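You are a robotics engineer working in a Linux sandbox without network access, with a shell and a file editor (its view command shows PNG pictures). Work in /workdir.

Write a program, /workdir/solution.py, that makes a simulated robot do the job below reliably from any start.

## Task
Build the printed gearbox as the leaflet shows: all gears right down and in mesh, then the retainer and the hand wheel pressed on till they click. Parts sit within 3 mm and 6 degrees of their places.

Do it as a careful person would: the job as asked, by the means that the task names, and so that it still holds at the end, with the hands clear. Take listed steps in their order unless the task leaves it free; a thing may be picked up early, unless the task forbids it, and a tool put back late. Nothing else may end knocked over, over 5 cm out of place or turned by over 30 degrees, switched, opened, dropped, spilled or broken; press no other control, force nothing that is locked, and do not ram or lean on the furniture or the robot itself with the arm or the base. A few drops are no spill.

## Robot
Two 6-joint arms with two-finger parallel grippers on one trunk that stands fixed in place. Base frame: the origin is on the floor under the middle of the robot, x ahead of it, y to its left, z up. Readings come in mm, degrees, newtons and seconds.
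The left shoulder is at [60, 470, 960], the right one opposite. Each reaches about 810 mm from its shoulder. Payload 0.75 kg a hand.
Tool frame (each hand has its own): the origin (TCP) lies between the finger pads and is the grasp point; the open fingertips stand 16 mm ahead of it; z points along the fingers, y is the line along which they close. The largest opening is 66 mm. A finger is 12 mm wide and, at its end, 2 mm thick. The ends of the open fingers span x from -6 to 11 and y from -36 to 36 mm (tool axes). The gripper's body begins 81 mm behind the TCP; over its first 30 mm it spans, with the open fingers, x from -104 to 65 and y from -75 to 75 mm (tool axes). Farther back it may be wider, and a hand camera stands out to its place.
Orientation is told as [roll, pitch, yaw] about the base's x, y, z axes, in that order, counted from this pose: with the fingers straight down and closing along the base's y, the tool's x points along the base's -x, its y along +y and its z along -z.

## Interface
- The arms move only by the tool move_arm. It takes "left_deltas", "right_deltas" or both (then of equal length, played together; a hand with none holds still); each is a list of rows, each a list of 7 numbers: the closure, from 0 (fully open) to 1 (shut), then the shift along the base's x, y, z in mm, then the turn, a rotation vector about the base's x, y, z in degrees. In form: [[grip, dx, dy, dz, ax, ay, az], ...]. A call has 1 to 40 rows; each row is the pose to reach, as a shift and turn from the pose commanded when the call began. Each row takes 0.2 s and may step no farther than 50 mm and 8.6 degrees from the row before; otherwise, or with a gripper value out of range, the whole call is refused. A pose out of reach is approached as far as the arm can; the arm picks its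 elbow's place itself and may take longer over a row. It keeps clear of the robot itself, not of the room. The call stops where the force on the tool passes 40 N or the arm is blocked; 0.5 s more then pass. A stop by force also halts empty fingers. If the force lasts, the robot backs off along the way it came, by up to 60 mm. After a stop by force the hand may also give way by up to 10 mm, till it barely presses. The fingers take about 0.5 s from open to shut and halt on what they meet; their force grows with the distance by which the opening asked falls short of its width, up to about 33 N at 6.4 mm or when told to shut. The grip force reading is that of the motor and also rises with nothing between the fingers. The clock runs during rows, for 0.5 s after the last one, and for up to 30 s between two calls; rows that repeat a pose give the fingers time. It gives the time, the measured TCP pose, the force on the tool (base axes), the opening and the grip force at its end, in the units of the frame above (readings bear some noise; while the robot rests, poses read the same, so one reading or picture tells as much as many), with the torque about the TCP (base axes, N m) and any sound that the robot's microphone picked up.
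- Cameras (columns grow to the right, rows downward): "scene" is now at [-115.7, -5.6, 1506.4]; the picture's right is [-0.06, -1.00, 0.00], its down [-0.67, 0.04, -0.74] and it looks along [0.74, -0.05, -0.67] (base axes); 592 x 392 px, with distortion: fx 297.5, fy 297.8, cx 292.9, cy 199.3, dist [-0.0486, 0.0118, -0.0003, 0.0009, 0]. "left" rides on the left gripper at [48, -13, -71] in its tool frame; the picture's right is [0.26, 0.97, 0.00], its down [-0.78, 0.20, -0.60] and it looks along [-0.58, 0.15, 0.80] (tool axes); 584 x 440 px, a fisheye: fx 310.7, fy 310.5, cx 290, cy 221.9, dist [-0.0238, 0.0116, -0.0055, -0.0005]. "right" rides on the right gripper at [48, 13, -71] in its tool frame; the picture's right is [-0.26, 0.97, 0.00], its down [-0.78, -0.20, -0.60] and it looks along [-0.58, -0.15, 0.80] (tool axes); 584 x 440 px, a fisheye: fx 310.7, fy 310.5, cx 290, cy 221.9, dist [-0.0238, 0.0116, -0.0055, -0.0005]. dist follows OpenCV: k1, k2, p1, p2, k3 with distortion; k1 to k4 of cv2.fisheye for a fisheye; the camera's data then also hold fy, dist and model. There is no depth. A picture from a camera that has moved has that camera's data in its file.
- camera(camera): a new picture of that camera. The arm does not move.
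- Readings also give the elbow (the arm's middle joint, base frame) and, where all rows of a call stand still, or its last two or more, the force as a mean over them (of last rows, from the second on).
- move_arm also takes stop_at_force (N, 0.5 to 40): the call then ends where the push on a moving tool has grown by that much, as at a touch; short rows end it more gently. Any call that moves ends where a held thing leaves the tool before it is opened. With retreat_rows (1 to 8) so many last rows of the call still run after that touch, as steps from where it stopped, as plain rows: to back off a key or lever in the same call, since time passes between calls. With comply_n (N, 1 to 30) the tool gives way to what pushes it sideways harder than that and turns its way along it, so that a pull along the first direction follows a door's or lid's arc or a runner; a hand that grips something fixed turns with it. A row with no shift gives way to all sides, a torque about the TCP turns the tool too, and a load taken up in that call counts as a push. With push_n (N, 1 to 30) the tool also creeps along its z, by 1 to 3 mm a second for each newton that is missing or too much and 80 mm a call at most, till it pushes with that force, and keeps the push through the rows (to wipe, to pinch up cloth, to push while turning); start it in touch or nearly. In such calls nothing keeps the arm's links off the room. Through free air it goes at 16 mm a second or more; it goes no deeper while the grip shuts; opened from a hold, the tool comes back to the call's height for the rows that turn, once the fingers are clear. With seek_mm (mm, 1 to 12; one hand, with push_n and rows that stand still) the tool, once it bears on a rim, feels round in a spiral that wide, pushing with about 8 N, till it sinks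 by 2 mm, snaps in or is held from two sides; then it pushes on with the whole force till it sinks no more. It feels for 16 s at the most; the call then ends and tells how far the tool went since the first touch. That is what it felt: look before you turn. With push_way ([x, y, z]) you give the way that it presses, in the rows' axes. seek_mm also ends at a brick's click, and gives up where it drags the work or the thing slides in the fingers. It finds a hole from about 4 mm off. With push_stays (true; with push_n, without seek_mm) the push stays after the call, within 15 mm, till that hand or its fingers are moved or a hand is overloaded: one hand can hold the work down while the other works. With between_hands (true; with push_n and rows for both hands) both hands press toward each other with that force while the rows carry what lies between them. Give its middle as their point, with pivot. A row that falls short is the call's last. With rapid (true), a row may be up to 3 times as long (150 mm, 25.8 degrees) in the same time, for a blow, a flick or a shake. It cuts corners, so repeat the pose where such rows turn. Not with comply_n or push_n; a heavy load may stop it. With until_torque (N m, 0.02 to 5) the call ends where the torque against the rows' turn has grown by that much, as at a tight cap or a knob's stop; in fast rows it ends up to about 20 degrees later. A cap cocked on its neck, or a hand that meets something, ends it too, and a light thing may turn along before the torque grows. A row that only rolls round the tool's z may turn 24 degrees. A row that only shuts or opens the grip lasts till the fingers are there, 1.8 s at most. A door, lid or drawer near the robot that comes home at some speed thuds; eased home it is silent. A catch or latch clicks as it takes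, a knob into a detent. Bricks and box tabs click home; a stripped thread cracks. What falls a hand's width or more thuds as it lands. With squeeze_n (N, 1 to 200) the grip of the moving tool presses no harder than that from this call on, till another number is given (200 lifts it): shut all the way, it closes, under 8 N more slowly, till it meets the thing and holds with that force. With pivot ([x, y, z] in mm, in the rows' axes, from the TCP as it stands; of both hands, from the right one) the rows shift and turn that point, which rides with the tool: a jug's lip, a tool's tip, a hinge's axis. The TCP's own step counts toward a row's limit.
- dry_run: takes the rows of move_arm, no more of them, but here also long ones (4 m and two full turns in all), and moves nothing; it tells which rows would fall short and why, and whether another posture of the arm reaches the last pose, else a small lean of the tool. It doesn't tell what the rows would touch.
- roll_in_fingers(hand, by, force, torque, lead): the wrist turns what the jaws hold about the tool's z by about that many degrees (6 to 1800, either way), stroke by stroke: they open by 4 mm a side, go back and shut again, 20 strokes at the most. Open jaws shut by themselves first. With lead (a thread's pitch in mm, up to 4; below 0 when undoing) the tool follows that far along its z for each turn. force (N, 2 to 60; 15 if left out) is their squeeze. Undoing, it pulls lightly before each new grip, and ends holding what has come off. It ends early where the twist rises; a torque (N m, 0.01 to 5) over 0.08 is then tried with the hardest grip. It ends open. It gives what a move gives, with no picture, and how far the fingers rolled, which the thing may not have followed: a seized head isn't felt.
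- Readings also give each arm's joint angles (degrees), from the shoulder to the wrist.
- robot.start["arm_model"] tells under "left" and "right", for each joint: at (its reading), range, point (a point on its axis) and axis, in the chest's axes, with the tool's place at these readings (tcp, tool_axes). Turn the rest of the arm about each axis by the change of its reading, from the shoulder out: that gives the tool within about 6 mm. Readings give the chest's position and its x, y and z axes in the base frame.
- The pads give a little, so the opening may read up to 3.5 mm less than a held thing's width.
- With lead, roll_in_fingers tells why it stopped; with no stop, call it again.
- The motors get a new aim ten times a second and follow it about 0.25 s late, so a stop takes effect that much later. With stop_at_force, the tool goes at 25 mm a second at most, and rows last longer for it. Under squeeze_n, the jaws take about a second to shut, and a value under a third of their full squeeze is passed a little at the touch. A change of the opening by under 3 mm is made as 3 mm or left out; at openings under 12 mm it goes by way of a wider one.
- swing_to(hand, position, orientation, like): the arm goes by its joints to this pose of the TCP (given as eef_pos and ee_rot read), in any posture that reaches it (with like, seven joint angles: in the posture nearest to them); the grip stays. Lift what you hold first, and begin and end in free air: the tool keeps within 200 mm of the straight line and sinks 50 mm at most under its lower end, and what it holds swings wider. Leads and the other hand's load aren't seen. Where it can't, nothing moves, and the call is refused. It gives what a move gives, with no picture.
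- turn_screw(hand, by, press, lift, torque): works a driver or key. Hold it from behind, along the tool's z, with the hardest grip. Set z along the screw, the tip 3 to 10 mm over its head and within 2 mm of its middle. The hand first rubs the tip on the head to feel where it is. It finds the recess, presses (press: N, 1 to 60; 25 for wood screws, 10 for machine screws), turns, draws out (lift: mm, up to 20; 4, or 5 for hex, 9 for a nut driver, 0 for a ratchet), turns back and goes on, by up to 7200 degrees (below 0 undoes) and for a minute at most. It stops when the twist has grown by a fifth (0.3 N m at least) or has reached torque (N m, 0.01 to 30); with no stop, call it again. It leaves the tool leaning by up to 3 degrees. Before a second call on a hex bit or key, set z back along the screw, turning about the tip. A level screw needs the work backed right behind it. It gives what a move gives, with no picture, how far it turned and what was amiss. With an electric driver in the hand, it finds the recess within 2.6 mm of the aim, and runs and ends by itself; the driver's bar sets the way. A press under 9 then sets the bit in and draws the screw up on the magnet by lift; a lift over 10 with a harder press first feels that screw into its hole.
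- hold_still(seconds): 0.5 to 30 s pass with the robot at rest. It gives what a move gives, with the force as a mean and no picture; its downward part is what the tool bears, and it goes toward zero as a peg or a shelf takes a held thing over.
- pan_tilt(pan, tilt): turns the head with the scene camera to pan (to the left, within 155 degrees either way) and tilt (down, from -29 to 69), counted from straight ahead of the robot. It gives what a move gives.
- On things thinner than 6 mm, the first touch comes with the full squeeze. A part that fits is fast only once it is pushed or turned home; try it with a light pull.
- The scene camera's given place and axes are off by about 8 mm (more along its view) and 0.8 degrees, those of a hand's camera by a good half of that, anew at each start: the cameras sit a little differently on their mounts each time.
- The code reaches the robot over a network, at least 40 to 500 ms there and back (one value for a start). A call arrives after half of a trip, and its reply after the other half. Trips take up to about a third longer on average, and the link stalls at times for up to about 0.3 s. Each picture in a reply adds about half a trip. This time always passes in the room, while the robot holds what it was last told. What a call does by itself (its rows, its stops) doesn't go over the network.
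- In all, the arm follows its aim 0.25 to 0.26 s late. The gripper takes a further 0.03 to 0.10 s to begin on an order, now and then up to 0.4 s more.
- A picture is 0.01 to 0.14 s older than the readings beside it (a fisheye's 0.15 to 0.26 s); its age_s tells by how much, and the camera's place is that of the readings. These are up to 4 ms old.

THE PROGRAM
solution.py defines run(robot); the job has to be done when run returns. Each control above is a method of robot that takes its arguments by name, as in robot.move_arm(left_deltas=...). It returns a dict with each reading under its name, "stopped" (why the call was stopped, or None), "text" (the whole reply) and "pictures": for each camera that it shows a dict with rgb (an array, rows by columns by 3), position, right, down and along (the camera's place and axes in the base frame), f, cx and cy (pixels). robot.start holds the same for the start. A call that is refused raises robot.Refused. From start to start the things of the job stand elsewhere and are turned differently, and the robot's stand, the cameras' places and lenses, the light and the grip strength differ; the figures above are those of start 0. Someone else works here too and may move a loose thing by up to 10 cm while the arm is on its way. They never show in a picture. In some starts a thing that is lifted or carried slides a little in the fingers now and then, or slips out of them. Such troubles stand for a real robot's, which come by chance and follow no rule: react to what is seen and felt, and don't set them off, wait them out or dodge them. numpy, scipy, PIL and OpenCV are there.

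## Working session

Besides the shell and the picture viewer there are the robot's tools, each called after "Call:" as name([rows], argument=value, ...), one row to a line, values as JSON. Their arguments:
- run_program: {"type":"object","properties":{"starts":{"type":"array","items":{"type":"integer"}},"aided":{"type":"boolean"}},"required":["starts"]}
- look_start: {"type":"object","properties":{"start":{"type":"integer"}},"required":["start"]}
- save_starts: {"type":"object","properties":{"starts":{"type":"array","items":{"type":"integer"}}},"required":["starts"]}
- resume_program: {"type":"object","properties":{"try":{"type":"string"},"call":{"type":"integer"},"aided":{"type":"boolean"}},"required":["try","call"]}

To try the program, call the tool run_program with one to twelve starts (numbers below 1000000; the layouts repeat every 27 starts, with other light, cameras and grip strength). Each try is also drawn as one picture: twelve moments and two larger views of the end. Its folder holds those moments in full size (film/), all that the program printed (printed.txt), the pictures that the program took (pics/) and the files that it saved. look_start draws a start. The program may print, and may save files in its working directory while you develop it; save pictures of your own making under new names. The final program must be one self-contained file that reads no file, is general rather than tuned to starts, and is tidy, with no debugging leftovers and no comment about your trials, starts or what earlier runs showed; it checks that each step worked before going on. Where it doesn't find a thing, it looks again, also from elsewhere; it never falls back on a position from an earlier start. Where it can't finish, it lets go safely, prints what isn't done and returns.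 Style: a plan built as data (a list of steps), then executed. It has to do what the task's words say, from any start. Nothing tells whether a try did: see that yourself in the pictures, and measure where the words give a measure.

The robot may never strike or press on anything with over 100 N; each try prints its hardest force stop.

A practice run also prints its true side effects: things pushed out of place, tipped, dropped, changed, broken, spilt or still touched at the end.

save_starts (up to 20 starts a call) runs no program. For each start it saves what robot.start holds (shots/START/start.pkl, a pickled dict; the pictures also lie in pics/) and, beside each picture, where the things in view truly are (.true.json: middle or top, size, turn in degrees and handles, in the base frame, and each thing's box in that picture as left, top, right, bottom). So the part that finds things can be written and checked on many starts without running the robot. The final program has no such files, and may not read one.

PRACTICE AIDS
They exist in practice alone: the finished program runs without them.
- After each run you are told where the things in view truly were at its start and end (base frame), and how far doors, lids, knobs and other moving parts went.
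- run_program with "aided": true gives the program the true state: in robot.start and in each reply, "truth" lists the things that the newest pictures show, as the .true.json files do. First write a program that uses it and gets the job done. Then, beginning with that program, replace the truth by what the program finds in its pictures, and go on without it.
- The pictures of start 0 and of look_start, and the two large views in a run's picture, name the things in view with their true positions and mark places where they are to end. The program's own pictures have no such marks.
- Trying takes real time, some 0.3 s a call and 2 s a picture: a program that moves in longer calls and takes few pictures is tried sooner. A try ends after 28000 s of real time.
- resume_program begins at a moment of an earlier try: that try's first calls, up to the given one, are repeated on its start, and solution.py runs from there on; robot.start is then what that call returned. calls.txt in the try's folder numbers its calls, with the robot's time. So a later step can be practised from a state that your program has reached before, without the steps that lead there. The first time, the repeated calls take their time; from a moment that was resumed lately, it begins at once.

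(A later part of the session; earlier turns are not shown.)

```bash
        """An anchored picture of the base with all that is on it; where the base has been moved, it is looked for."""
        bench = self.bench
        for far, heading in ((170, 0), (260, 0), (320, 25), (320, -25)):
            view = self.view_of(bench.base.pose[:3, 3] + 20 * UP, far, 60, heading)
            if self.anchor(view):
                return view
            start = bench.base.pose
            base = find_base(view, start[:3, 3], 140, [start[2, 3]], [part.kind.colour for part in bench.placed()])
            for spin in (wrap(yaw_of(base.pose) - yaw_of(start), 120), 0, 12, -12, 24, -24) if base else ():
                bench.slide_base(frame(turn(z=yaw_of(start) + spin), base.pose[:3, 3]))
                if self.anchor(view):
                    return view
            bench.slide_base(start)
        raise Trouble("the base is not to be seen")


# ---------------------------------------------------------------- the work


class Job(Scout):
    """Takes parts, and puts them home."""

    def weigh_up(self, hand, view, thorough=False):
        """Measures how the part sits in the fingers."""
        part, start = hand.part, inverse(hand.mount) @ hand.hold
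        if not hand.holds:
            raise Trouble(f"the {part.kind.name} is not in the fingers")
        others = [Body(b.shape, b.pose, used=False) for b in [self.bench.base, *self.bench.placed()]]
        likeness, tried = colour_maps(view, view.white)[part.kind.colour], []

        def slid(angle, shift):
            return inverse(hand.mount) @ frame(turn(y=angle), TIP + shift) @ frame(at=-TIP) @ hand.hold

        down = -7 * hand.tool[2, :3]
        spins = (0, -10, 10) if part.shape.period == 30 else (0, -3.3, 3.3)
        near = [spun(slid(angle, 0), spin) for angle in (0, -9, 9) for spin in spins]
        wide = [spun(slid(angle, shift), spin) for angle in (0, -15, 15, -32, 32) for shift in (0, down) for spin in spins]
        for guesses, enough in (([start], np.inf if thorough else 0.88 * part.score), (near, 0.42), (wide, 0)):
            for guess in guesses:
                tried.append(Body(part.shape, guess, (3, 3, 3, *[3 if guesses is wide else 1] * 2, 5), held=True))
                fit(view, [tried[-1], *others], None, (4, 3, 2, 1.5, 1.2, 1.2) if guess is start else (10, 8, 6, 4, 3, 2, 1.5, 1.2))
            best = max(tried, key=lambda b: b.match - 0.006 * min(angle_between(b.pose[:3, 2], start[:3, 2]), 10))
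            if best.match > enough:
                break
        if colour_share(view, likeness, best, others)[0] < 0.45 or best.match < 0.2:
            raise Trouble(f"it can't be seen how the {part.kind.name} sits in the fingers")
        hand.hold, part.score = hand.mount @ best.pose, best.match
        return best

    def approach(self, kind):
        """Plans the next move, and brings the hand before its part with the part freshly measured."""
        bench, fresh = self.bench, None
        for _ in range(8):
            if not fresh:
                self.take_stock([kind])
            parts = bench.loose(kind)
            if not parts:
                raise Trouble(f"the {kind.name} is not to be seen")
            move = (fresh and self.planner.choose(kind, [fresh])) or self.planner.choose(kind, parts)
            if move is None:
                for part in parts:
                    self.examine(part)
                raise Trouble(f"there is no way to take the {kind.name}")
            hand, wait = move.hand, before(move.grasp)
            gap = difference(wait, hand.tool)
            if move.part is fresh and np.linalg.norm(gap[:3]) < 30 and np.linalg.norm(gap[3:]) < 25:
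                return move
            self.travel(hand, shifted(wait, UP * 10))
            if hand.opening < move.opening - 1:
                hand.set_opening(move.opening)
            move.part.far = np.inf
            bench.survey(hand.look())
            bench.forget(move.part)
            fresh = next((p for p in bench.loose(kind) if p.far < 220 and np.linalg.norm(p.middle - move.part.middle) < 25), None)
        raise Trouble(f"the {kind.name} doesn't stay where it is seen")

    def take(self, move):
        """Brings the fingers round the part by sight, shuts them and lifts it."""
        hand, part = move.hand, move.part
        if abs(hand.opening - move.opening) > 2:
            hand.set_opening(move.opening)
        hand.move(before(move.grasp), 20)
        hand.move(move.grasp, 12)
        for look in range(5):
            view = hand.look()
            part.doubt = (3, 3, 3, *[0.5 if tilt_of(part.pose) < 4 else 4] * 2, 4)
            others = [Body(b.shape, b.pose, used=False) for b in [self.bench.base, *self.bench.parts] if b is not part]
            fit(view, [part, *others], None, (8, 6, 4, 3, 2, 1.5, 1.2))
            miss = apply(inverse(hand.tool) @ move.grasp, TIP) - TIP
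            if part.match < 0.2 or colour_share(view, colour_maps(view, view.white)[part.kind.colour], part, others)[0] < 0.5 or look == 4:
                hand.move(before(hand.tool))
                self.bench.forget(part)
                raise Trouble(f"the {part.kind.name} is not between the fingers")
            if np.linalg.norm(miss * [1, 0.5, 1]) < 1.5 + 0.4 * look:
                break
            hand.nudge(move.grasp, apply(hand.tool, TIP))
        hand.hold = shifted(inverse(hand.tool) @ part.pose, [0, -miss[1], 0])
        hand.set_opening(max(part.kind.width - 8, 0), 6)
        hand.part, hand.clicked = part, False
        hand.move(shifted(hand.tool, UP * 22), 8)
        self.weigh_up(hand, hand.look(), True)

    def goal_for(self, move):
        """The held part's pose at its place: upright, in mesh, and with the tool headed as planned."""
        kind = move.part.kind
        yaw = bearing((move.goal @ inverse(move.hold))[:3, 1]) - bearing(inverse(move.hand.hold)[:3, 1])
        if not move.home:
            return frame(turn(z=yaw), move.goal[:3, 3])
        phase = self.bench.phase(kind)
        amiss = 0 if phase is None else wrap(phase - yaw, kind.shape.period)
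        return frame(turn(z=yaw + amiss - np.clip(amiss, -kind.play, kind.play)), apply(self.bench.base.pose, move.seat))

    def over(self, move, height):
        """The tool's pose with the held part this high over its place."""
        return shifted(self.goal_for(move), UP * height) @ inverse(move.hand.hold)

    def miss(self, move):
        """Takes a picture, and gives how far the held part is from its place, and whether the work showed."""
        hand, view = move.hand, move.hand.look()
        anchored = self.anchor(view, self.weigh_up(hand, view))
        if anchored:
            hand.drift = view.pose @ inverse(hand.tool @ hand.mount) @ hand.drift
        return difference(hand.tool @ hand.hold, self.goal_for(move)), anchored

    def bring(self, move):
        """Carries the held part over its place, planning anew where it slides in the fingers or the base has moved."""
        hand, kind = move.hand, move.part.kind
        for _ in range(5):
            spot = apply(self.bench.base.pose, move.seat) if move.home else move.goal[:3, 3]
            move = self.planner.put(hand, spot, move.seat, move.goal)
            if move is None:
                raise Trouble(f"the {kind.name} can't be put there as it is held")
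            self.travel(hand, self.over(move, kind.entry - kind.seat + 14 if move.home else 22))
            if not move.home:
                self.weigh_up(hand, hand.look())
            elif not self.miss(move)[1]:
                self.view_of_work()
                continue
            slide = apply(inverse(hand.hold), TIP) - apply(inverse(move.hold), TIP)
            if np.linalg.norm(slide) < 3 and angle_between(hand.hold[:3, 2], move.hold[:3, 2]) < 5:
                return move
        raise Trouble(f"the {kind.name} doesn't get to its place")

    def line_up(self, move, height):
        """Steers the held part by sight till it hangs this high straight over its place, or a little higher."""
        hand = move.hand
        miss = difference(hand.tool @ hand.hold, self.goal_for(move))
        for look in range(3):
            hand.nudge(self.over(move, np.clip(miss[2] - 2, height, height + 3)), (hand.tool @ hand.hold)[:3, 3])
            miss, _ = self.miss(move)
            if np.linalg.norm(miss[:2]) < 1.3 + 0.3 * look and np.linalg.norm(miss[3:]) < 2 and miss[2] > height - 3:
                break

    def thread(self, move):
        """Lowers the part onto what it has to fit, at first by sight alone and then by feel, and on to its place."""
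        hand, kind = move.hand, move.part.kind
        level = kind.entry - kind.seat
        for feel in (0, 0, 3, 0, 3, 4):
            self.line_up(move, level + 2.5)
            hand.lower(self.over(move, level - 6))
            height = self.miss(move)[0][2]
            if height > level - 2 and feel:
                hand.seek(5, feel)
                height = self.miss(move)[0][2]
            for _ in range(3):
                if level - 2 < height or height < move.drop + 2:
                    break
                start = height
                hand.lower(self.over(move, move.drop), 5)
                height = self.miss(move)[0][2]
                if height > start - 1:
                    break
            if height < level - 4:
                return
        raise Trouble(f"the {kind.name} doesn't go on")

    @staticmethod
    def press(hand, point):
        """Presses straight down, harder and harder, till a little after the click."""
        for force in (7, 12, 17, 22, 26, 30, 33, 33):
            heard = hand.clicked
            if not hand.bear(np.clip(hand.force - UP * force, -8, 8) * [0.7, 0.7, 1], point) or (heard and force > 12):
                break
        hand.relax()

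    def snap_on(self, move):
        """Presses the held part on, setting it anew where it doesn't click."""
        hand = move.hand
        for attempt in range(3):
            if attempt:
                self.line_up(move, 9)
                hand.lower(self.over(move, 0))
            self.press(hand, (hand.tool @ hand.hold)[:3, 3])
            if hand.clicked:
                return

    def press_from_above(self, hand, part):
        """Presses a part on with the fingertips, beside the shaft or over it."""
        top = apply(part.pose, UP * part.shape.high[2])
        rot = hand.tool[:3, :3]
        pose = frame(rot, top - rot @ (TIP + [5 * np.sign(-rot[2, 0]), 0, 0]))
        hand.set_opening(21 if part.kind is RETAINER else 8)
        hand.move(shifted(pose, UP * 7))
        hand.set_opening(13 if part.kind is RETAINER else 8)
        hand.lower(shifted(pose, -UP * 3))
        self.press(hand, top)
        hand.set_opening(21)
        hand.move(shifted(hand.tool, UP * 30), 12, False)

    @staticmethod
    def let_go(hand):
        part, hand.part = hand.part, None
        part.pose, part.far = hand.tool @ hand.hold, np.inf
        hand.set_opening(part.kind.width + RELEASE)
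        hand.move(shifted(hand.tool, UP * 30), 12, False)

    def inspect(self, part, seat, clicked):
        """Counts the part as placed if a picture shows it right down in its place."""
        bench, kind = self.bench, part.kind
        released, phase = part.pose, bench.phase(kind)
        home = frame(turn(z=yaw_of(released) + (0 if phase is None else wrap(phase - yaw_of(released), kind.shape.period))), apply(bench.base.pose, seat))
        part.pose, part.seat = home, seat
        try:
            view = self.view_of_work()
        except Trouble:
            part.pose, part.seat = released, None
            view = self.view_of_work()
            part.pose = frame(home[:3, :3], apply(bench.base.pose, seat))
        home, part.seat = part.pose, None
        others, tried = [Body(b.shape, b.pose, used=False) for b in [bench.base, *bench.placed()]], []
        for height, spin in itertools.product((0, 5, 11, 20), (0, -1, 1) if kind.shape.period <= 30 else (0,)):
            tried.append(Body(kind.shape, spun(shifted(home, UP * height), spin * kind.shape.period / 3), (0.3, 0.3, 4, 1, 1, 4)))
            fit(view, [tried[-1], *others], None, (6, 4, 3, 2, 1.5, 1.2))
        best = max(tried, key=lambda b: b.match + 0.03 * (abs(b.pose[2, 3] - home[2, 3]) < 2))
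        share = colour_share(view, colour_maps(view, view.white)[kind.colour], best, others)[0]
        there, down = best.match > 0.28 and share > 0.55, abs(best.pose[2, 3] - home[2, 3]) < 2.5 and tilt_of(best.pose) < 3
        self.verdict = best, share, home
        if there and (clicked if kind.clicks else down):
            part.pose, part.seat = frame(turn(z=yaw_of(best.pose)), home[:3, 3]), seat
        elif there:
            part.pose, part.far = best.pose, 0
        else:
            bench.forget(part)
        bench.survey(view, [other for other in KINDS if other is not kind or not there or part.seat is not None])

    def set_down(self, move):
        """Stands the held part on a free spot, to be taken anew."""
        move = self.bring(move)
        move.hand.move(self.over(move, 6), 8)
        move.hand.lower(self.over(move, -1.5))
        self.let_go(move.hand)
        move.part.pose = self.goal_for(move)

    def deliver(self, move):
        hand, part = move.hand, move.part
        if not move.home:
            return self.set_down(move)
        move = self.bring(move)
        self.thread(move)
        if part.kind.clicks:
            self.snap_on(move)
        self.let_go(hand)
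        if part.kind.clicks and not hand.clicked:
            self.press_from_above(hand, part)
        self.inspect(part, move.seat, hand.clicked)

    def recover(self):
        """After a mishap: sets down what is still held, notes what is lost and takes the hand clear."""
        for hand in self.hands:
            if hand.holds:
                with contextlib.suppress(Trouble, self.robot.Refused):
                    move = self.planner.put_aside(hand)
                    if move:
                        self.set_down(move)
            if hand.part:
                part, low = hand.part, hand.tool
                if hand.holds:
                    low[2, 3] = self.bench.floor(low[:3, 3])
                    with contextlib.suppress(Trouble):
                        hand.lower(low, 4)
                self.let_go(hand)
                self.bench.forget(part)
                self.carry(hand, shifted(hand.tool, UP * 40))

    def install(self, kind, count):
        """Goes on till so many parts of this kind are in their places."""
        for tries_left in range(7, -1, -1):
            try:
                if len(self.bench.placed(kind)) >= count:
                    return
                move = self.approach(kind)
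                self.take(move)
                self.deliver(move)
            except (Trouble, self.robot.Refused):
                with contextlib.suppress(Trouble, self.robot.Refused):
                    self.recover()
                if not tries_left:
                    raise
        if len(self.bench.placed(kind)) < count:
            raise Trouble(f"the {kind.name} doesn't stay in its place")

    def find_all(self):
        for tries_left in (2, 1, 0):
            try:
                self.get_bearings()
                return self.take_stock(KINDS)
            except Trouble:
                if not tries_left:
                    raise

    def park(self):
        for hand in self.hands:
            self.carry(hand, PARK[hand.side])


# ---------------------------------------------------------------- the plan

PLAN = [
    ("find the base and the parts", Job.find_all, ()),
    ("sun gear onto the centre pin", Job.install, (SUN, 1)),
    ("first planet gear onto a tall pin", Job.install, (PLANET, 1)),
    ("second planet gear onto a tall pin", Job.install, (PLANET, 2)),
    ("third planet gear onto a tall pin", Job.install, (PLANET, 3)),
    ("ring gear round the planets", Job.install, (RING, 1)),
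    ("retainer pressed on till it clicks", Job.install, (RETAINER, 1)),
    ("hand wheel pressed on till it clicks", Job.install, (WHEEL, 1)),
    ("hands clear", Job.park, ()),
]


def run(robot):
    job = Job(robot)
    for number, (_, action, arguments) in enumerate(PLAN):
        try:
            action(job, *arguments)
        except (Trouble, robot.Refused) as trouble:
            if job.bench:
                with contextlib.suppress(Trouble, robot.Refused):
                    job.recover()
                    job.park()
            print(f"Stopped: {trouble}. Not done: {'; '.join(step[0] for step in PLAN[number:-1])}.")
            return
    print("The gearbox is built.")
E
cat > dev/e1.py <<'E'
from ed import *
sub('src/a_geom.py',"import functools\n","import contextlib\nimport functools\n")
f='src/g_bench.py'
sub(f,"        self.parts = []\n","        self.parts, self.last_seen = [], {}\n")
sub(f,"    def floor(self",'''    def forget(self, part):
        if part in self.parts:
            self.parts.remove(part)
            self.last_seen[part.kind] = part.middle

    def floor(self''')
sub(f,"def survey(self, view, kinds=KINDS, busy=None):","def survey(self, view, kinds=KINDS):")
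sub(f,'''            known = [p for p in self.loose(kind) if p is not busy]
            room = kind.count - len(self.placed(kind)) - (busy is not None and busy.kind is kind)
            found = []
''','''            known, room, found = self.loose(kind), kind.count - len(self.placed(kind)), []
''')
sub(f,'''                if not gone and all(''','''                if gone:
                    self.last_seen[kind] = part.middle
                elif all(''')
f='src/c_kit.py'
sub(f,"    clicks: bool = False\n","    gearing: float = 0.0  # how far it turns for each degree of the sun gear\n    clicks: bool = False\n")
sub(f,"entry=STUB_TOP - 0.5","entry=STUB_TOP - 0.5, gearing=1")
sub(f,"play=6","play=6, gearing=-1")
sub(f,"entry=SEAT + GEAR_TOP - 1","entry=SEAT + GEAR_TOP - 1, gearing=-1 / 3")
f='dev/trace.py'
between(f,"_wrap(Job, '__init__'","_SHARED = ",'''_wrap(Scout, '__init__', lambda r, j, rb: _JOB.__setitem__(0, j))
def _bear(r, j):
    _log('base', j.bench.base.pose[:3, 3], round(yaw_of(j.bench.base.pose), 2), 'board', j.bench.board.pose[:3, 3], *[f'{h.side} {h.offsets} {h.mount[:3, 3]}' for h in j.hands])
    for p in j.bench.parts: _log('  ', _pp(p))
_wrap(Scout, 'get_bearings', _bear)
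def _hl(t): return f'hd {bearing(t[:3,1])-90:.0f} ln {angle_between(t[:3,2],-UP):.0f}'
def _mv(m): return f'{"home" if m.home else "spot"} {m.goal[:2,3].round()} {_hl(m.goal@inverse(m.hold))} drop {m.drop} q {m.hand.solve(m.goal@inverse(m.hold))[[1,2,4]].round()}'
_wrap(Planner, 'choose', lambda m, *a: _log('plan', m and f'{m.hand.side} {_pp(m.part)} cost {m.cost:.1f} pick {_hl(m.grasp)} open {m.opening:.0f} -> {_mv(m)}'))
_wrap(Planner, 'put', lambda m, p, h, spot, seat, like=None: like is not None and _log('put', m and f'cost {m.cost:.1f} {_mv(m)}'))
def _weigh(r, j, h, view, th=False):
    ch = untwist(inverse(_LASTQ[0]) @ h.hold)
    if th or np.abs(ch).max() > 3: _log('held' if th else 'SLID', h.part.kind.name, f'm{r.match:.2f}', 'open', h.opening, 'change', ch, 'tip', apply(inverse(h.hold), TIP)); _draw(view, [r], 'held')
_wrap(Job, 'weigh_up', _weigh, lambda j, h, v, t=False: _LASTQ.__setitem__(0, h.hold.copy()))
def _miss(r, j, m):
    h = m.hand; b = j.bench; t = _tr(h.part)
    _log('  miss', r[0], '' if r[1] else 'UNANCHORED', f'm{h.part.score:.2f} a{b.match:.2f}/{b.share:.2f}', 'F', h.force, t)
    _DATA.append((h.part.kind.name, r, h.tool @ h.mount, h.tool @ h.hold, b.base.pose.copy(), m.seat, _TRUTH[0], _CALLS[0]))
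    _draw(_VIEW[0], [b.base, *b.placed(), Body(h.part.shape, inverse(h.mount) @ h.hold, held=True)], 'miss')
_DATA = []
_wrap(Job, 'miss', _miss)
for _n in ('take', 'approach', 'bring', 'thread', 'recover', 'set_down'): _wrap(Job, _n)
for _n in ('carry', 'view_of', 'view_of_work'): _wrap(Scout, _n)
_wrap(Job, 'recover', None, lambda j: _log('RECOVER', [(h.side, h.opening, h.part and h.part.kind.name) for h in j.hands]))
_wrap(Job, 'press_from_above', None, lambda j, h, p: _log('ABOVE'))
_wrap(Motors, 'bear', lambda r, h, f, p: _log('  bear ->', h.force, round(h.tool[2, 3], 1)))
_wrap(Scout, 'examine', lambda r, j, p: _log('examined', _pp(p), '->', *[_pp(q) for q in j.bench.loose(p.kind) if q.far < 220]))
_wrap(Scout, 'view_of', None, lambda j, p, far, h, *a, **k: h == 90 and _log('SEARCH', p))
def _tr(part):
    if not _TRUTH[0]: return ''
    base = [t for t in _TRUTH[0] if t['name'] == 'gearbox base']
    own = [t for t in _TRUTH[0] if part.kind.name in t['name']]
    if not base or not own: return ''
    h = [h for h in _JOB[0].hands if h.part is part]
    mid = apply(h[0].tool @ h[0].hold, part.shape.middle) if h else part.middle
    t = min(own, key=lambda t: np.linalg.norm(np.array(t['centre']) - mid))
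    return f"TRUE {np.array(t['centre'])-[*base[0]['centre'][:2],750]} t{t['tilt']} y{t['yaw']:.0f} base {np.array([*base[0]['centre'][:2],base[0]['yaw']])}"
_wrap(Motors, 'seek', lambda r, h, *a: _log('  seek'))
_FZ = []
_wrap(Hand, 'move', lambda r, h, *a: _FZ.append(round(h.force[2], 1)))
_wrap(Hand, 'lower', lambda r, h, *a: _log('  lower', r, np.array(_FZ)), lambda *a: _FZ.clear())
def _insp(r, j, p, seat, clicked):
    b = j.bench; best, share, home = j.verdict; _draw(_VIEW[0], [b.base, *[q for q in b.placed() if q is not p], best], 'insp')
    _log('inspect', 'PLACED' if p.seat is not None else 'NOT PLACED', p.kind.name, f'a{b.match:.2f}/{b.share:.2f} m{best.match:.2f}/{share:.2f}', difference(best.pose, home)[:5], _tr(p))
_wrap(Job, 'inspect', _insp)
''')
sub(f,"_NAMES = {'find': 'get_bearings'","_NAMES = {'find': 'find_all'")
sub(f,"job.deliver(*rest); step += rest[0].home","""try: job.deliver(*rest)
                except Trouble: job.recover()""")
sub(f,"if k != 'reply'","if k not in ('reply', 'verdict')")
sub(f,"pickle.dump(_STATES, open('states.pkl', 'wb'));","pickle.dump(_STATES, open('states.pkl', 'wb')); pickle.dump(_DATA, open('data.pkl', 'wb'));")
sub(f,"            o = getattr(s.r, n)(**k); _SIM[0] += time.time() - t\n","""            try: o = getattr(s.r, n)(**k)
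            except s.r.Refused as e: _log('REFUSED', n, str(e)[:200]); raise
            _SIM[0] += time.time() - t
""")
sub(f,"            if n == 'camera': _TRUTH[0]","            if n == 'camera': _TRUTH[0]")
E
cd dev; python3 e1.py; cd ..; ./mk.sh; python3 -c "
import solution"; rm -f trace.txt; ls dev/t*.py | xargs grep -l "Planner" | tr '\n' ' '; cat dev/t18.py | head -40
```

```text
dev/trace.py import sys; sys.path.insert(0,'/workdir/dev')
from lib import *
import pickle,time,json
np.set_printoptions(suppress=True,linewidth=200,precision=1)
for s in range(0,40,3):
    st=pickle.load(open(f'shots/{s}/start.pkl','rb')); v=View(st['pictures']['scene']); v.white=white_of(v); t=time.time()
    b=find_base(v,np.array([500.,0,0]),300,(720,750,780))
    T=[t for t in json.load(open(f'shots/{s}/pics/000_scene.true.json'))['things'] if t['name']=='gearbox base'][0]['centre']
    print(s,b and (b.pose[:3,3]-T+[0,0,21],round(b.match,2)),round(time.time()-t,1))
```

```bash
cd /workdir; ls; wc -l src/*; cat mk.sh tr.sh
```

```text
dev
mk.sh
pics
runs
shots
solution.py
src
start0
tr.sh
v
   85 src/a_geom.py
  110 src/b_shape.py
   62 src/c_kit.py
  158 src/d_view.py
  116 src/e_find.py
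  306 src/f_arm.py
  357 src/g_bench.py
  546 src/h_job.py
 1740 total
#!/bin/sh
cd /workdir; cat src/[a-z]_*.py > dev/lib.py; cp dev/lib.py solution.py
[ "$1" = final ] && exit
cat dev/trace.py >> solution.py
echo "_RESUME = '${1:+/workdir/runs/$1}'; _COUNT = ${2:-99}; _PATCH = '''$3'''" >> solution.py
#!/bin/sh
# ./tr.sh [run] [from-pattern]
r=${1:-$(ls runs | tail -1)}; sed -n "/${2:-.}/,\$p" runs/$r/trace.txt | sed 's/ \+/ /g; s/\[ /[/g; s/ \]/]/g; s/\. / /g; s/\.\]/]/g; s/\.0\([], ]\)/\1/g' | cut -c1-${W:-215}
```

```bash
cd /workdir; cat src/a_geom.py src/b_shape.py src/c_kit.py src/d_view.py
```

```text
import contextlib
import functools
import itertools
import re
from dataclasses import dataclass

import cv2
import numpy as np
from scipy.optimize import least_squares
from scipy.spatial import ConvexHull, cKDTree
from scipy.spatial.transform import Rotation

# ---------------------------------------------------------------- geometry (mm, degrees)

UP = np.array([0.0, 0.0, 1.0])


def unit(v):
    return v / (np.linalg.norm(v, axis=-1, keepdims=True) + 1e-12)


def wrap(angle, period=360.0):
    return (angle + period / 2) % period - period / 2


def turn(x=0.0, y=0.0, z=0.0):
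    """The rotation matrix of a rotation vector."""
    return cv2.Rodrigues(np.radians([x, y, z]))[0]


def turn_vector(rot):
    return Rotation.from_matrix(rot).as_rotvec(degrees=True)


def frame(rot=None, at=(0.0, 0.0, 0.0)):
    pose = np.eye(4)
    if rot is not None:
        pose[:3, :3] = rot
    pose[:3, 3] = at
    return pose


def inverse(pose):
    return frame(pose[:3, :3].T, -pose[:3, :3].T @ pose[:3, 3])


def apply(pose, points):
    return points @ pose[:3, :3].T + pose[:3, 3]


def shifted(pose, by):
    return frame(at=by) @ pose


def spun(pose, angle):
    """The pose turned about its own z."""
    return pose @ frame(turn(z=angle))


def twist(step):
    """The pose of a shift and a rotation vector."""
    return frame(turn(*step[3:]), step[:3])


def untwist(pose):
    return np.r_[pose[:3, 3], turn_vector(pose[:3, :3])]


def bearing(v):
    return np.degrees(np.arctan2(v[1], v[0]))


def direction(angle):
    return np.array([np.cos(np.radians(angle)), np.sin(np.radians(angle)), 0.0])


def angle_between(a, b):
    return np.degrees(np.arccos(np.clip(unit(a) @ unit(b), -1, 1)))


def swing(a, b):
    """The least rotation that takes direction a to b."""
    return turn(*unit(np.cross(a, b)) * angle_between(a, b))


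# ---------------------------------------------------------------- shapes


def lathe(*profile, x=0.0):
    """Corners of a convex round solid, from its (radius, height) pairs."""
    count = 72 if profile[0][0] > 30 else 36
    a = np.arange(count) * 2 * np.pi / count
    return np.vstack([np.c_[x + r * np.cos(a), r * np.sin(a), np.full(count, z)] for r, z in profile])


def rod(radius, low, high, x=0.0):
    return lathe((radius, low), (radius, high), x=x)


def block(xs, ys, zs):
    return np.array(list(itertools.product(xs, ys, zs)), float)


def mirrored(*corners):
    """Corners of a solid that is the same on both sides of y = 0."""
    corners = np.array(corners, float)
    return np.vstack([corners, corners * [1, -1, 1]])


def around(count, *solids):
    return [s @ turn(z=360 * k / count).T for k in range(count) for s in solids]


class Shape:
    """Convex solids less convex holes: their edges to match in pictures, and voxels to cast rays at."""

    def __init__(self, solids, holes=(), added=(), period=360.0, spacing=1.0, cell=0.5):
        self.period, self.cell = period, cell
        hulls = [ConvexHull(s) for s in [*solids, *holes, *added]]
        self.planes = [np.unique(h.equations.round(6), axis=0) for h in hulls]
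        self.boxes = [(h.min_bound - 0.01, h.max_bound + 0.01) for h in hulls]
        self.adds = [True] * len(solids) + [False] * len(holes) + [True] * len(added)
        corners = np.vstack(solids)
        self.low, self.high = corners.min(0), corners.max(0)
        self.middle = (self.low + self.high) / 2 * [period == 360, period == 360, 1]
        self.radius = np.linalg.norm(corners - self.middle, axis=1).max()
        self.corners = corners[ConvexHull(corners).vertices]
        self._fill_voxels()
        self._trace_edges(hulls, spacing)

    def contains(self, points):
        inside = np.zeros(len(points), bool)
        for planes, (low, high), add in zip(self.planes, self.boxes, self.adds):
            near = np.flatnonzero(((points >= low) & (points <= high)).all(1))
            for part in np.array_split(near, len(near) // 20000 + 1):
                inside[part[(points[part] @ planes[:, :3].T + planes[:, 3]).max(1) < 0]] = add
        return inside

    def _fill_voxels(self):
        self.origin = self.low - 2 * self.cell
        self.voxels = np.zeros(np.ceil((self.high - self.origin) / self.cell).astype(int) + 2, bool)
        axes = [self.origin[i] + (np.arange(n) + 0.5) * self.cell for i, n in enumerate(self.voxels.shape)]
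        for planes, (low, high), add in zip(self.planes, self.boxes, self.adds):
            spans = tuple(slice(*np.searchsorted(a, [lo, hi])) for a, lo, hi in zip(axes, low, high))
            x, y, z = np.meshgrid(*[a[s] for a, s in zip(axes, spans)], indexing="ij", sparse=True)
            inside = np.ones(self.voxels[spans].shape, bool)
            for a, b, c, d in planes:
                inside &= a * x + b * y + d < -c * z
            self.voxels[spans][inside] = add
        inner = self.voxels.copy()
        for axis, step in itertools.product(range(3), (1, -1)):
            inner &= np.roll(self.voxels, step, axis)
        skin = self.origin + (np.argwhere(self.voxels & ~inner) + 0.5) * self.cell
        self.skin = skin[np.unique((skin // (4 * self.cell)).astype(int), axis=0, return_index=True)[1]]
        self.tree = cKDTree(self.skin)

    def _trace_edges(self, hulls, spacing):
        rows = []
        for hull in hulls:
            for face, (corners, others) in enumerate(zip(hull.simplices, hull.neighbors)):
                for k in np.flatnonzero(others > face):
                    n1, n2 = hull.equations[face, :3], hull.equations[others[k], :3]
                    if n1 @ n2 < 0.9999:
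                        a, b = hull.points[np.delete(corners, k)]
                        count = max(1, round(np.linalg.norm(b - a) / spacing))
                        rows += [np.r_[a + (b - a) * (i + 0.5) / count, unit(b - a), n1, n2] for i in range(count)]
        point, along, n1, n2 = np.split(np.array(rows), 4, axis=1)
        a = (np.arange(16) + 0.5) * np.pi / 8
        ring = n1[:, None] * np.cos(a)[:, None] + np.cross(along, n1)[:, None] * np.sin(a)[:, None]
        free = ~self.contains((point[:, None] + 0.25 * ring).reshape(-1, 3)).reshape(-1, 16)
        open_count = free.sum(1)
        sharp = (n1 * n2).sum(1) < 0.85
        outward = unit((ring * free[..., None]).sum(1))
        crease = sharp & (open_count > 1) & (open_count < 15) & (open_count != 8)
        limb = ~sharp & (np.abs(open_count - 8) <= 1) & ((outward * n1).sum(1) > 0.8)
        keep = crease | limb
        self.point, self.along, self.n1, self.n2 = point[keep], along[keep], n1[keep], n2[keep]
        self.outward, self.limb = outward[keep], limb[keep]

    def blocks(self, eye, rays, lengths):
        """Which rays from the eye meet the shape within their length (all in the shape's frame)."""
        with np.errstate(divide="ignore", invalid="ignore"):
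            t1, t2 = (self.low - eye) / rays, (self.high - eye) / rays
        enter = np.maximum(np.minimum(t1, t2).max(1), 0)
        leave = np.minimum(np.maximum(t1, t2).min(1), lengths)
        through = np.flatnonzero(leave > enter)
        hit = np.zeros(len(rays), bool)
        if len(through):
            span = (leave - enter)[through]
            t = enter[through, None] + span[:, None] * np.linspace(0, 1, int(span.max() / (2.4 * self.cell)) + 3)
            cell = [((eye[i] - self.origin[i] + rays[through, i, None] * t) / self.cell).astype(int) for i in range(3)]
            hit[through] = self.voxels[tuple(cell)].any(1)
        return hit


# ---------------------------------------------------------------- the kit

PLATE, PIN_CIRCLE, PIN_TOP, STUB_TOP, SHAFT_TOP = 9.7, 30.0, 42.1, 25.0, 58.1
SEAT, GEAR_TOP = 10.0, 14.0
BOARD_SIZE = np.array([250.0, 540.0, 10.0])


@dataclass(eq=False)
class Kind:
    """A kind of part. Its own heights count from its underside, seat and entry from that of the base."""

    name: str
    colour: str
    shape: Shape
    count: int = 1
    width: float = 0.0  # between the pads that hold it
    grip_floor: float = 0.0  # the fingertips stay above this
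    grip_depth: float = 5.0  # how far level fingers would reach past its middle
    grip_radius: float = 0.0  # from its axis to the middle of the grip
    seat: float = SEAT  # its height when it is home
    entry: float = 0.0  # its height where, on the way down, it meets what it has to fit
    play: float = 0.0  # degrees out of mesh that its pointed teeth put right
    gearing: float = 0.0  # how far it turns for each degree of the sun gear
    clicks: bool = False
    rests: tuple = (180,)  # the tilts, besides upright, at which it can lie on a level floor


def gear():
    outline = [(11.5, 1.95), (15.1, 1.6), (17.0, 0.6)]
    tooth = mirrored(*[(x, y, z) for x, y in outline for z in (2, GEAR_TOP - 2.4)], (11.5, 0, GEAR_TOP), (16.5, 0, GEAR_TOP))
    return [rod(6, 0, 2), rod(12, 2, GEAR_TOP), *around(12, tooth)]


def pin(top, x=0.0):
    return lathe((3.9, PLATE), (3.9, top - 1), (2.9, top), x=x)


RING_TOOTH = mirrored(*[(x, y, z) for x, y in ((48.2, 1.8), (43.3, 0.9)) for z in (2, 12)], *[(x, 0, z) for x in (48.2, 43.3) for z in (0, 14)])
WHEEL_RIB = mirrored(*[(x, y, z) for x, y in ((14.5, 2.9), (16.7, 1.05)) for z in (0, 11.1)])
RETAINER_ARM = [block((8, 54), (-6, 6), (10.2, 15.4)), rod(9.1, 9.8, 15.5, x=PIN_CIRCLE), block((48.5, 54), (-4.8, 4.8), (0, 10.2))]

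BOARD = Shape([block(*np.outer(BOARD_SIZE, (-0.5, 0.5))[:2], (-BOARD_SIZE[2], 0))], spacing=6, cell=2)
BASE = Kind("base", "grey", Shape(
    [rod(40, 0, 3.7), lathe((62, 3.7), (62, PLATE - 1), (61, PLATE)), pin(STUB_TOP), *around(3, pin(PIN_TOP, PIN_CIRCLE))], period=120, spacing=1.5))
SUN = Kind("sun gear", "yellow", Shape(
    [*gear(), rod(7.5, GEAR_TOP, 16), lathe((5.9, 16), (5.9, SHAFT_TOP - 1), (4.9, SHAFT_TOP))], period=30),
    width=11.8, grip_floor=40, grip_depth=9, entry=STUB_TOP - 0.5, gearing=1, rests=(104,))
PLANET = Kind("planet gear", "teal", Shape(
    [*gear(), rod(7.8, GEAR_TOP, 23.8)], [rod(4.2, 0, 23.8)], period=30),
    count=3, width=15.6, grip_floor=16.5, grip_depth=3, entry=PIN_TOP - 0.3, play=6, gearing=-1, rests=(90, 127, 180))
RING = Kind("ring gear", "orange", Shape(
    [rod(54, 0, 14)], [rod(48, 0, 14)], around(36, RING_TOOTH), period=10, spacing=2),
    width=11, grip_floor=3.5, grip_radius=48.5, entry=SEAT + GEAR_TOP - 1, gearing=-1 / 3, rests=())
RETAINER = Kind("retainer", "white", Shape(
    [rod(13, 9.5, 24.8), *around(3, *RETAINER_ARM)], [rod(6.35, 0, 24.8), *around(3, rod(4.2, 0, 15.5, x=PIN_CIRCLE))], period=120, spacing=1.5),
    width=26, grip_floor=17.2, seat=25, entry=SEAT + SHAFT_TOP - 9.8, clicks=True, rests=(163, 180))
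WHEEL = Kind("hand wheel", "black", Shape(
    [lathe((15.05, 0), (15.05, 16.2), (12.65, 18.6)), *around(12, WHEEL_RIB)], period=30),
    width=33, grip_floor=4, grip_depth=8, seat=56.5, entry=SEAT + SHAFT_TOP, clicks=True, rests=(90, 180))
KINDS = [SUN, PLANET, RING, RETAINER, WHEEL]


# ---------------------------------------------------------------- pictures


class View:
    """A picture, its lens and the pose of its camera."""

    def __init__(self, picture, pose=None):
        self.rgb = np.asarray(picture["rgb"])[..., :3].astype(np.float32)
        self.focal = np.array([picture["f"], picture.get("fy", picture["f"])])
        self.centre = np.array([picture["cx"], picture["cy"]])
        self.dist = np.array(picture.get("dist", np.zeros(5)), float)
        self.fisheye = picture.get("model") == "fisheye"
        axes = np.array([picture[k] for k in ("right", "down", "along")], float).T
        self.pose = frame(Rotation.from_matrix(axes).as_matrix(), picture["position"]) if pose is None else pose
        self.size = np.array(self.rgb.shape[1::-1])
        self.smooth = cv2.GaussianBlur(self.rgb, (0, 0), 0.6)
        self.fingers, self.white = [], None

    def _bend(self, t):
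        k, t2 = self.dist, t * t
        return 1 + t2 * (k[0] + t2 * (k[1] + t2 * (k[2] + t2 * k[3]) if self.fisheye else k[1] + t2 * k[4]))

    def project(self, local):
        """Pixels of points in the camera's frame."""
        r = np.hypot(local[..., 0], local[..., 1]) + 1e-9
        t = np.arctan2(r, local[..., 2]) if self.fisheye else r / np.maximum(local[..., 2], 1e-6)
        t = np.minimum(t, 1.5)
        return local[..., :2] * (t * self._bend(t) / r)[..., None] * self.focal + self.centre

    def pixel(self, points):
        return self.project(apply(inverse(self.pose), points))

    def ray(self, pixels):
        """Directions, in the base frame, of the rays through these pixels."""
        m = (np.asarray(pixels, float) - self.centre) / self.focal
        t = r = np.linalg.norm(m, axis=-1, keepdims=True) + 1e-9
        for _ in range(8):
            t = r / self._bend(t)
        t = t if self.fisheye else np.arctan(t)
        return np.concatenate([m / r * np.sin(t), np.cos(t)], axis=-1) @ self.pose[:3, :3].T

    def on_level(self, pixels, height):
        rays = self.ray(pixels)
        return self.pose[:3, 3] + rays * (height - self.pose[2, 3]) / np.minimum(rays[..., 2:], -1e-3)

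    def shows(self, pixels, border=3):
        inside = ((pixels > border) & (pixels < self.size - 1 - border)).all(-1)
        return inside & (np.linalg.norm((pixels - self.centre) / self.focal, axis=-1) < (1.0 if self.fisheye else 2))

    @staticmethod
    def sample(image, pixels):
        return cv2.remap(image, pixels.astype(np.float32), None, cv2.INTER_LINEAR, borderMode=cv2.BORDER_REPLICATE)

    def hidden(self, local, bodies):
        """Which of these points, in the camera's frame, lie behind one of the bodies."""
        result = np.zeros(len(local), bool)
        for body in bodies:
            into = inverse(body.local(self))
            rays = local[~result] @ into[:3, :3].T
            lengths = np.linalg.norm(rays, axis=1)
            result[~result] = body.shape.blocks(into[:3, 3], rays / lengths[:, None], lengths - 1.0)
        return result


@dataclass(eq=False)
class Body:
    """A shape at a pose. With a doubt (shifts, turns along its own axes) its pose is open to fitting."""

    shape: Shape
    pose: np.ndarray
    doubt: tuple = None
    held: bool = False  # the pose is told in the camera's frame
    used: bool = True  # else it only hides what lies behind it
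    match: float = 0.0  # the share of its edges in sight that the picture confirms
    seen: int = 0

    def local(self, view):
        return self.pose if self.held else inverse(view.pose) @ self.pose


def edges_in_sight(view, body, bodies, most=700):
    """Indices of the body's edge points that the camera can see."""
    shape, pose = body.shape, body.local(view)
    sight = shape.point - inverse(pose)[:3, 3]
    facing = (sight * shape.n1).sum(1) * (sight * shape.n2).sum(1)
    index = np.flatnonzero((~shape.limb | (facing < 0)) & (np.abs((unit(sight) * shape.along).sum(1)) < 0.95))
    index = index[view.shows(view.project(apply(pose, shape.point[index])))]
    index = index[:: len(index) // (2 * most) + 1]
    lifted = apply(pose, shape.point[index] + 1.2 * shape.cell * shape.outward[index])
    return index[~view.hidden(lifted, [*view.fingers, *bodies])]


def edge_normals(view, pose, shape, index):
    points = apply(pose, shape.point[index])
    pixels = view.project(points)
    tangent = unit(view.project(points + 0.1 * shape.along[index] @ pose[:3, :3].T) - pixels)
    return points, pixels, tangent, tangent[:, ::-1] * [1, -1]


def nearest_edges(view, pixels, tangent, normal, reach):
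    """How far along each normal the likeliest edge of the picture lies, and its strength from 0 to 1."""
    steps = np.arange(-np.ceil(2 * reach) - 2, np.ceil(2 * reach) + 2.5, 0.5)
    lines = pixels[:, None] + normal[:, None] * steps[:, None]
    colour = sum(view.sample(view.smooth, lines + k * tangent[:, None]) for k in (-1, 0, 1)) / 3
    change, mean = colour[:, 2:] - colour[:, :-2], colour[:, 1:-1] + 12
    level = np.sqrt(colour.mean((1, 2)) / 100 + 0.2)[:, None]
    shade = (change * unit(mean)).sum(2)
    tint = np.maximum((change**2).sum(2) - shade**2, 0)
    slope = np.sqrt(shade**2 + 4 * tint) / level
    left, mid, right = slope[:, :-2], slope[:, 1:-1], slope[:, 2:]
    strength = mid**2 / (mid**2 + 9.0**2)
    merit = ((mid >= left) & (mid > right)) * strength * np.sqrt(np.sqrt(mid)) * np.exp(-0.5 * (steps[2:-2] / reach) ** 2)
    best = np.arange(len(pixels)), merit.argmax(1)
    between = 0.25 * (left - right)[best] / np.minimum((left - 2 * mid + right)[best], -1e-6)
    return steps[2:-2][best[1]] + np.clip(between, -0.25, 0.25), strength[best] * (merit[best] > 0)


def fit(view, bodies, doubt=None, reaches=(5, 4, 3, 2, 1.5, 1.5, 1.2, 1.2)):
    """Moves the doubtful bodies, and the camera if it has a doubt, till the bodies' edges match the picture."""
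    used = [b for b in bodies if b.used]
    free = [(b, b.pose, np.array(b.doubt, float)) for b in used if b.doubt is not None]
    if doubt is not None:
        free.append((view, view.pose, np.array(doubt, float)))
    column = {id(thing): slice(6 * k, 6 * k + 6) for k, (thing, _, _) in enumerate(free)}
    for stage, reach in enumerate(reaches):
        if stage % 3 == 0:
            sight = {b: edges_in_sight(view, b, bodies) for b in used}
        rows, offsets, strengths = [], [], []
        for body, index in sight.items():
            body.seen, body.match = len(index), 0.0
            if not len(index):
                continue
            pose = body.local(view)
            points, pixels, tangent, normal = edge_normals(view, pose, body.shape, index)
            offset, strength = nearest_edges(view, pixels, tangent, normal, reach)
            body.match = float(np.mean(strength * np.exp(-0.5 * (offset / 0.8) ** 2)))
            pull = np.stack([((view.project(points + 0.01 * e) - pixels) * normal).sum(1) * 100 for e in np.eye(3)], 1)
            row = np.zeros((len(index), 6 * len(free)))
            if id(body) in column:
                own = pull @ pose[:3, :3]
                row[:, column[id(body)]] = np.c_[own, np.radians(np.cross(body.shape.point[index], own))]
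            if id(view) in column and not body.held:
                row[:, column[id(view)]] = -np.c_[pull, np.radians(np.cross(points, pull))]
            rows.append(row), offsets.append(offset), strengths.append(strength)
        if not rows or not free:
            return
        rows, offsets, strengths = np.vstack(rows), np.concatenate(offsets), np.concatenate(strengths)
        stiffness = np.concatenate([d**-2 for _, _, d in free])
        moved = np.concatenate([untwist(inverse(start) @ thing.pose) for thing, start, _ in free])
        step = np.zeros(len(moved))
        for spread in (reach, 0.6 * reach, 0.4 * reach):
            weight = strengths / (1 + ((offsets - rows @ step) / spread) ** 2) ** 1.5 / max(1.5, reach) ** 2
            normal_matrix = rows.T @ (rows * weight[:, None]) + np.diag(stiffness)
            step = np.linalg.solve(normal_matrix, rows.T @ (weight * offsets) - stiffness * moved)
        for thing, _, _ in free:
            thing.pose = thing.pose @ twist(step[column[id(thing)]])
```

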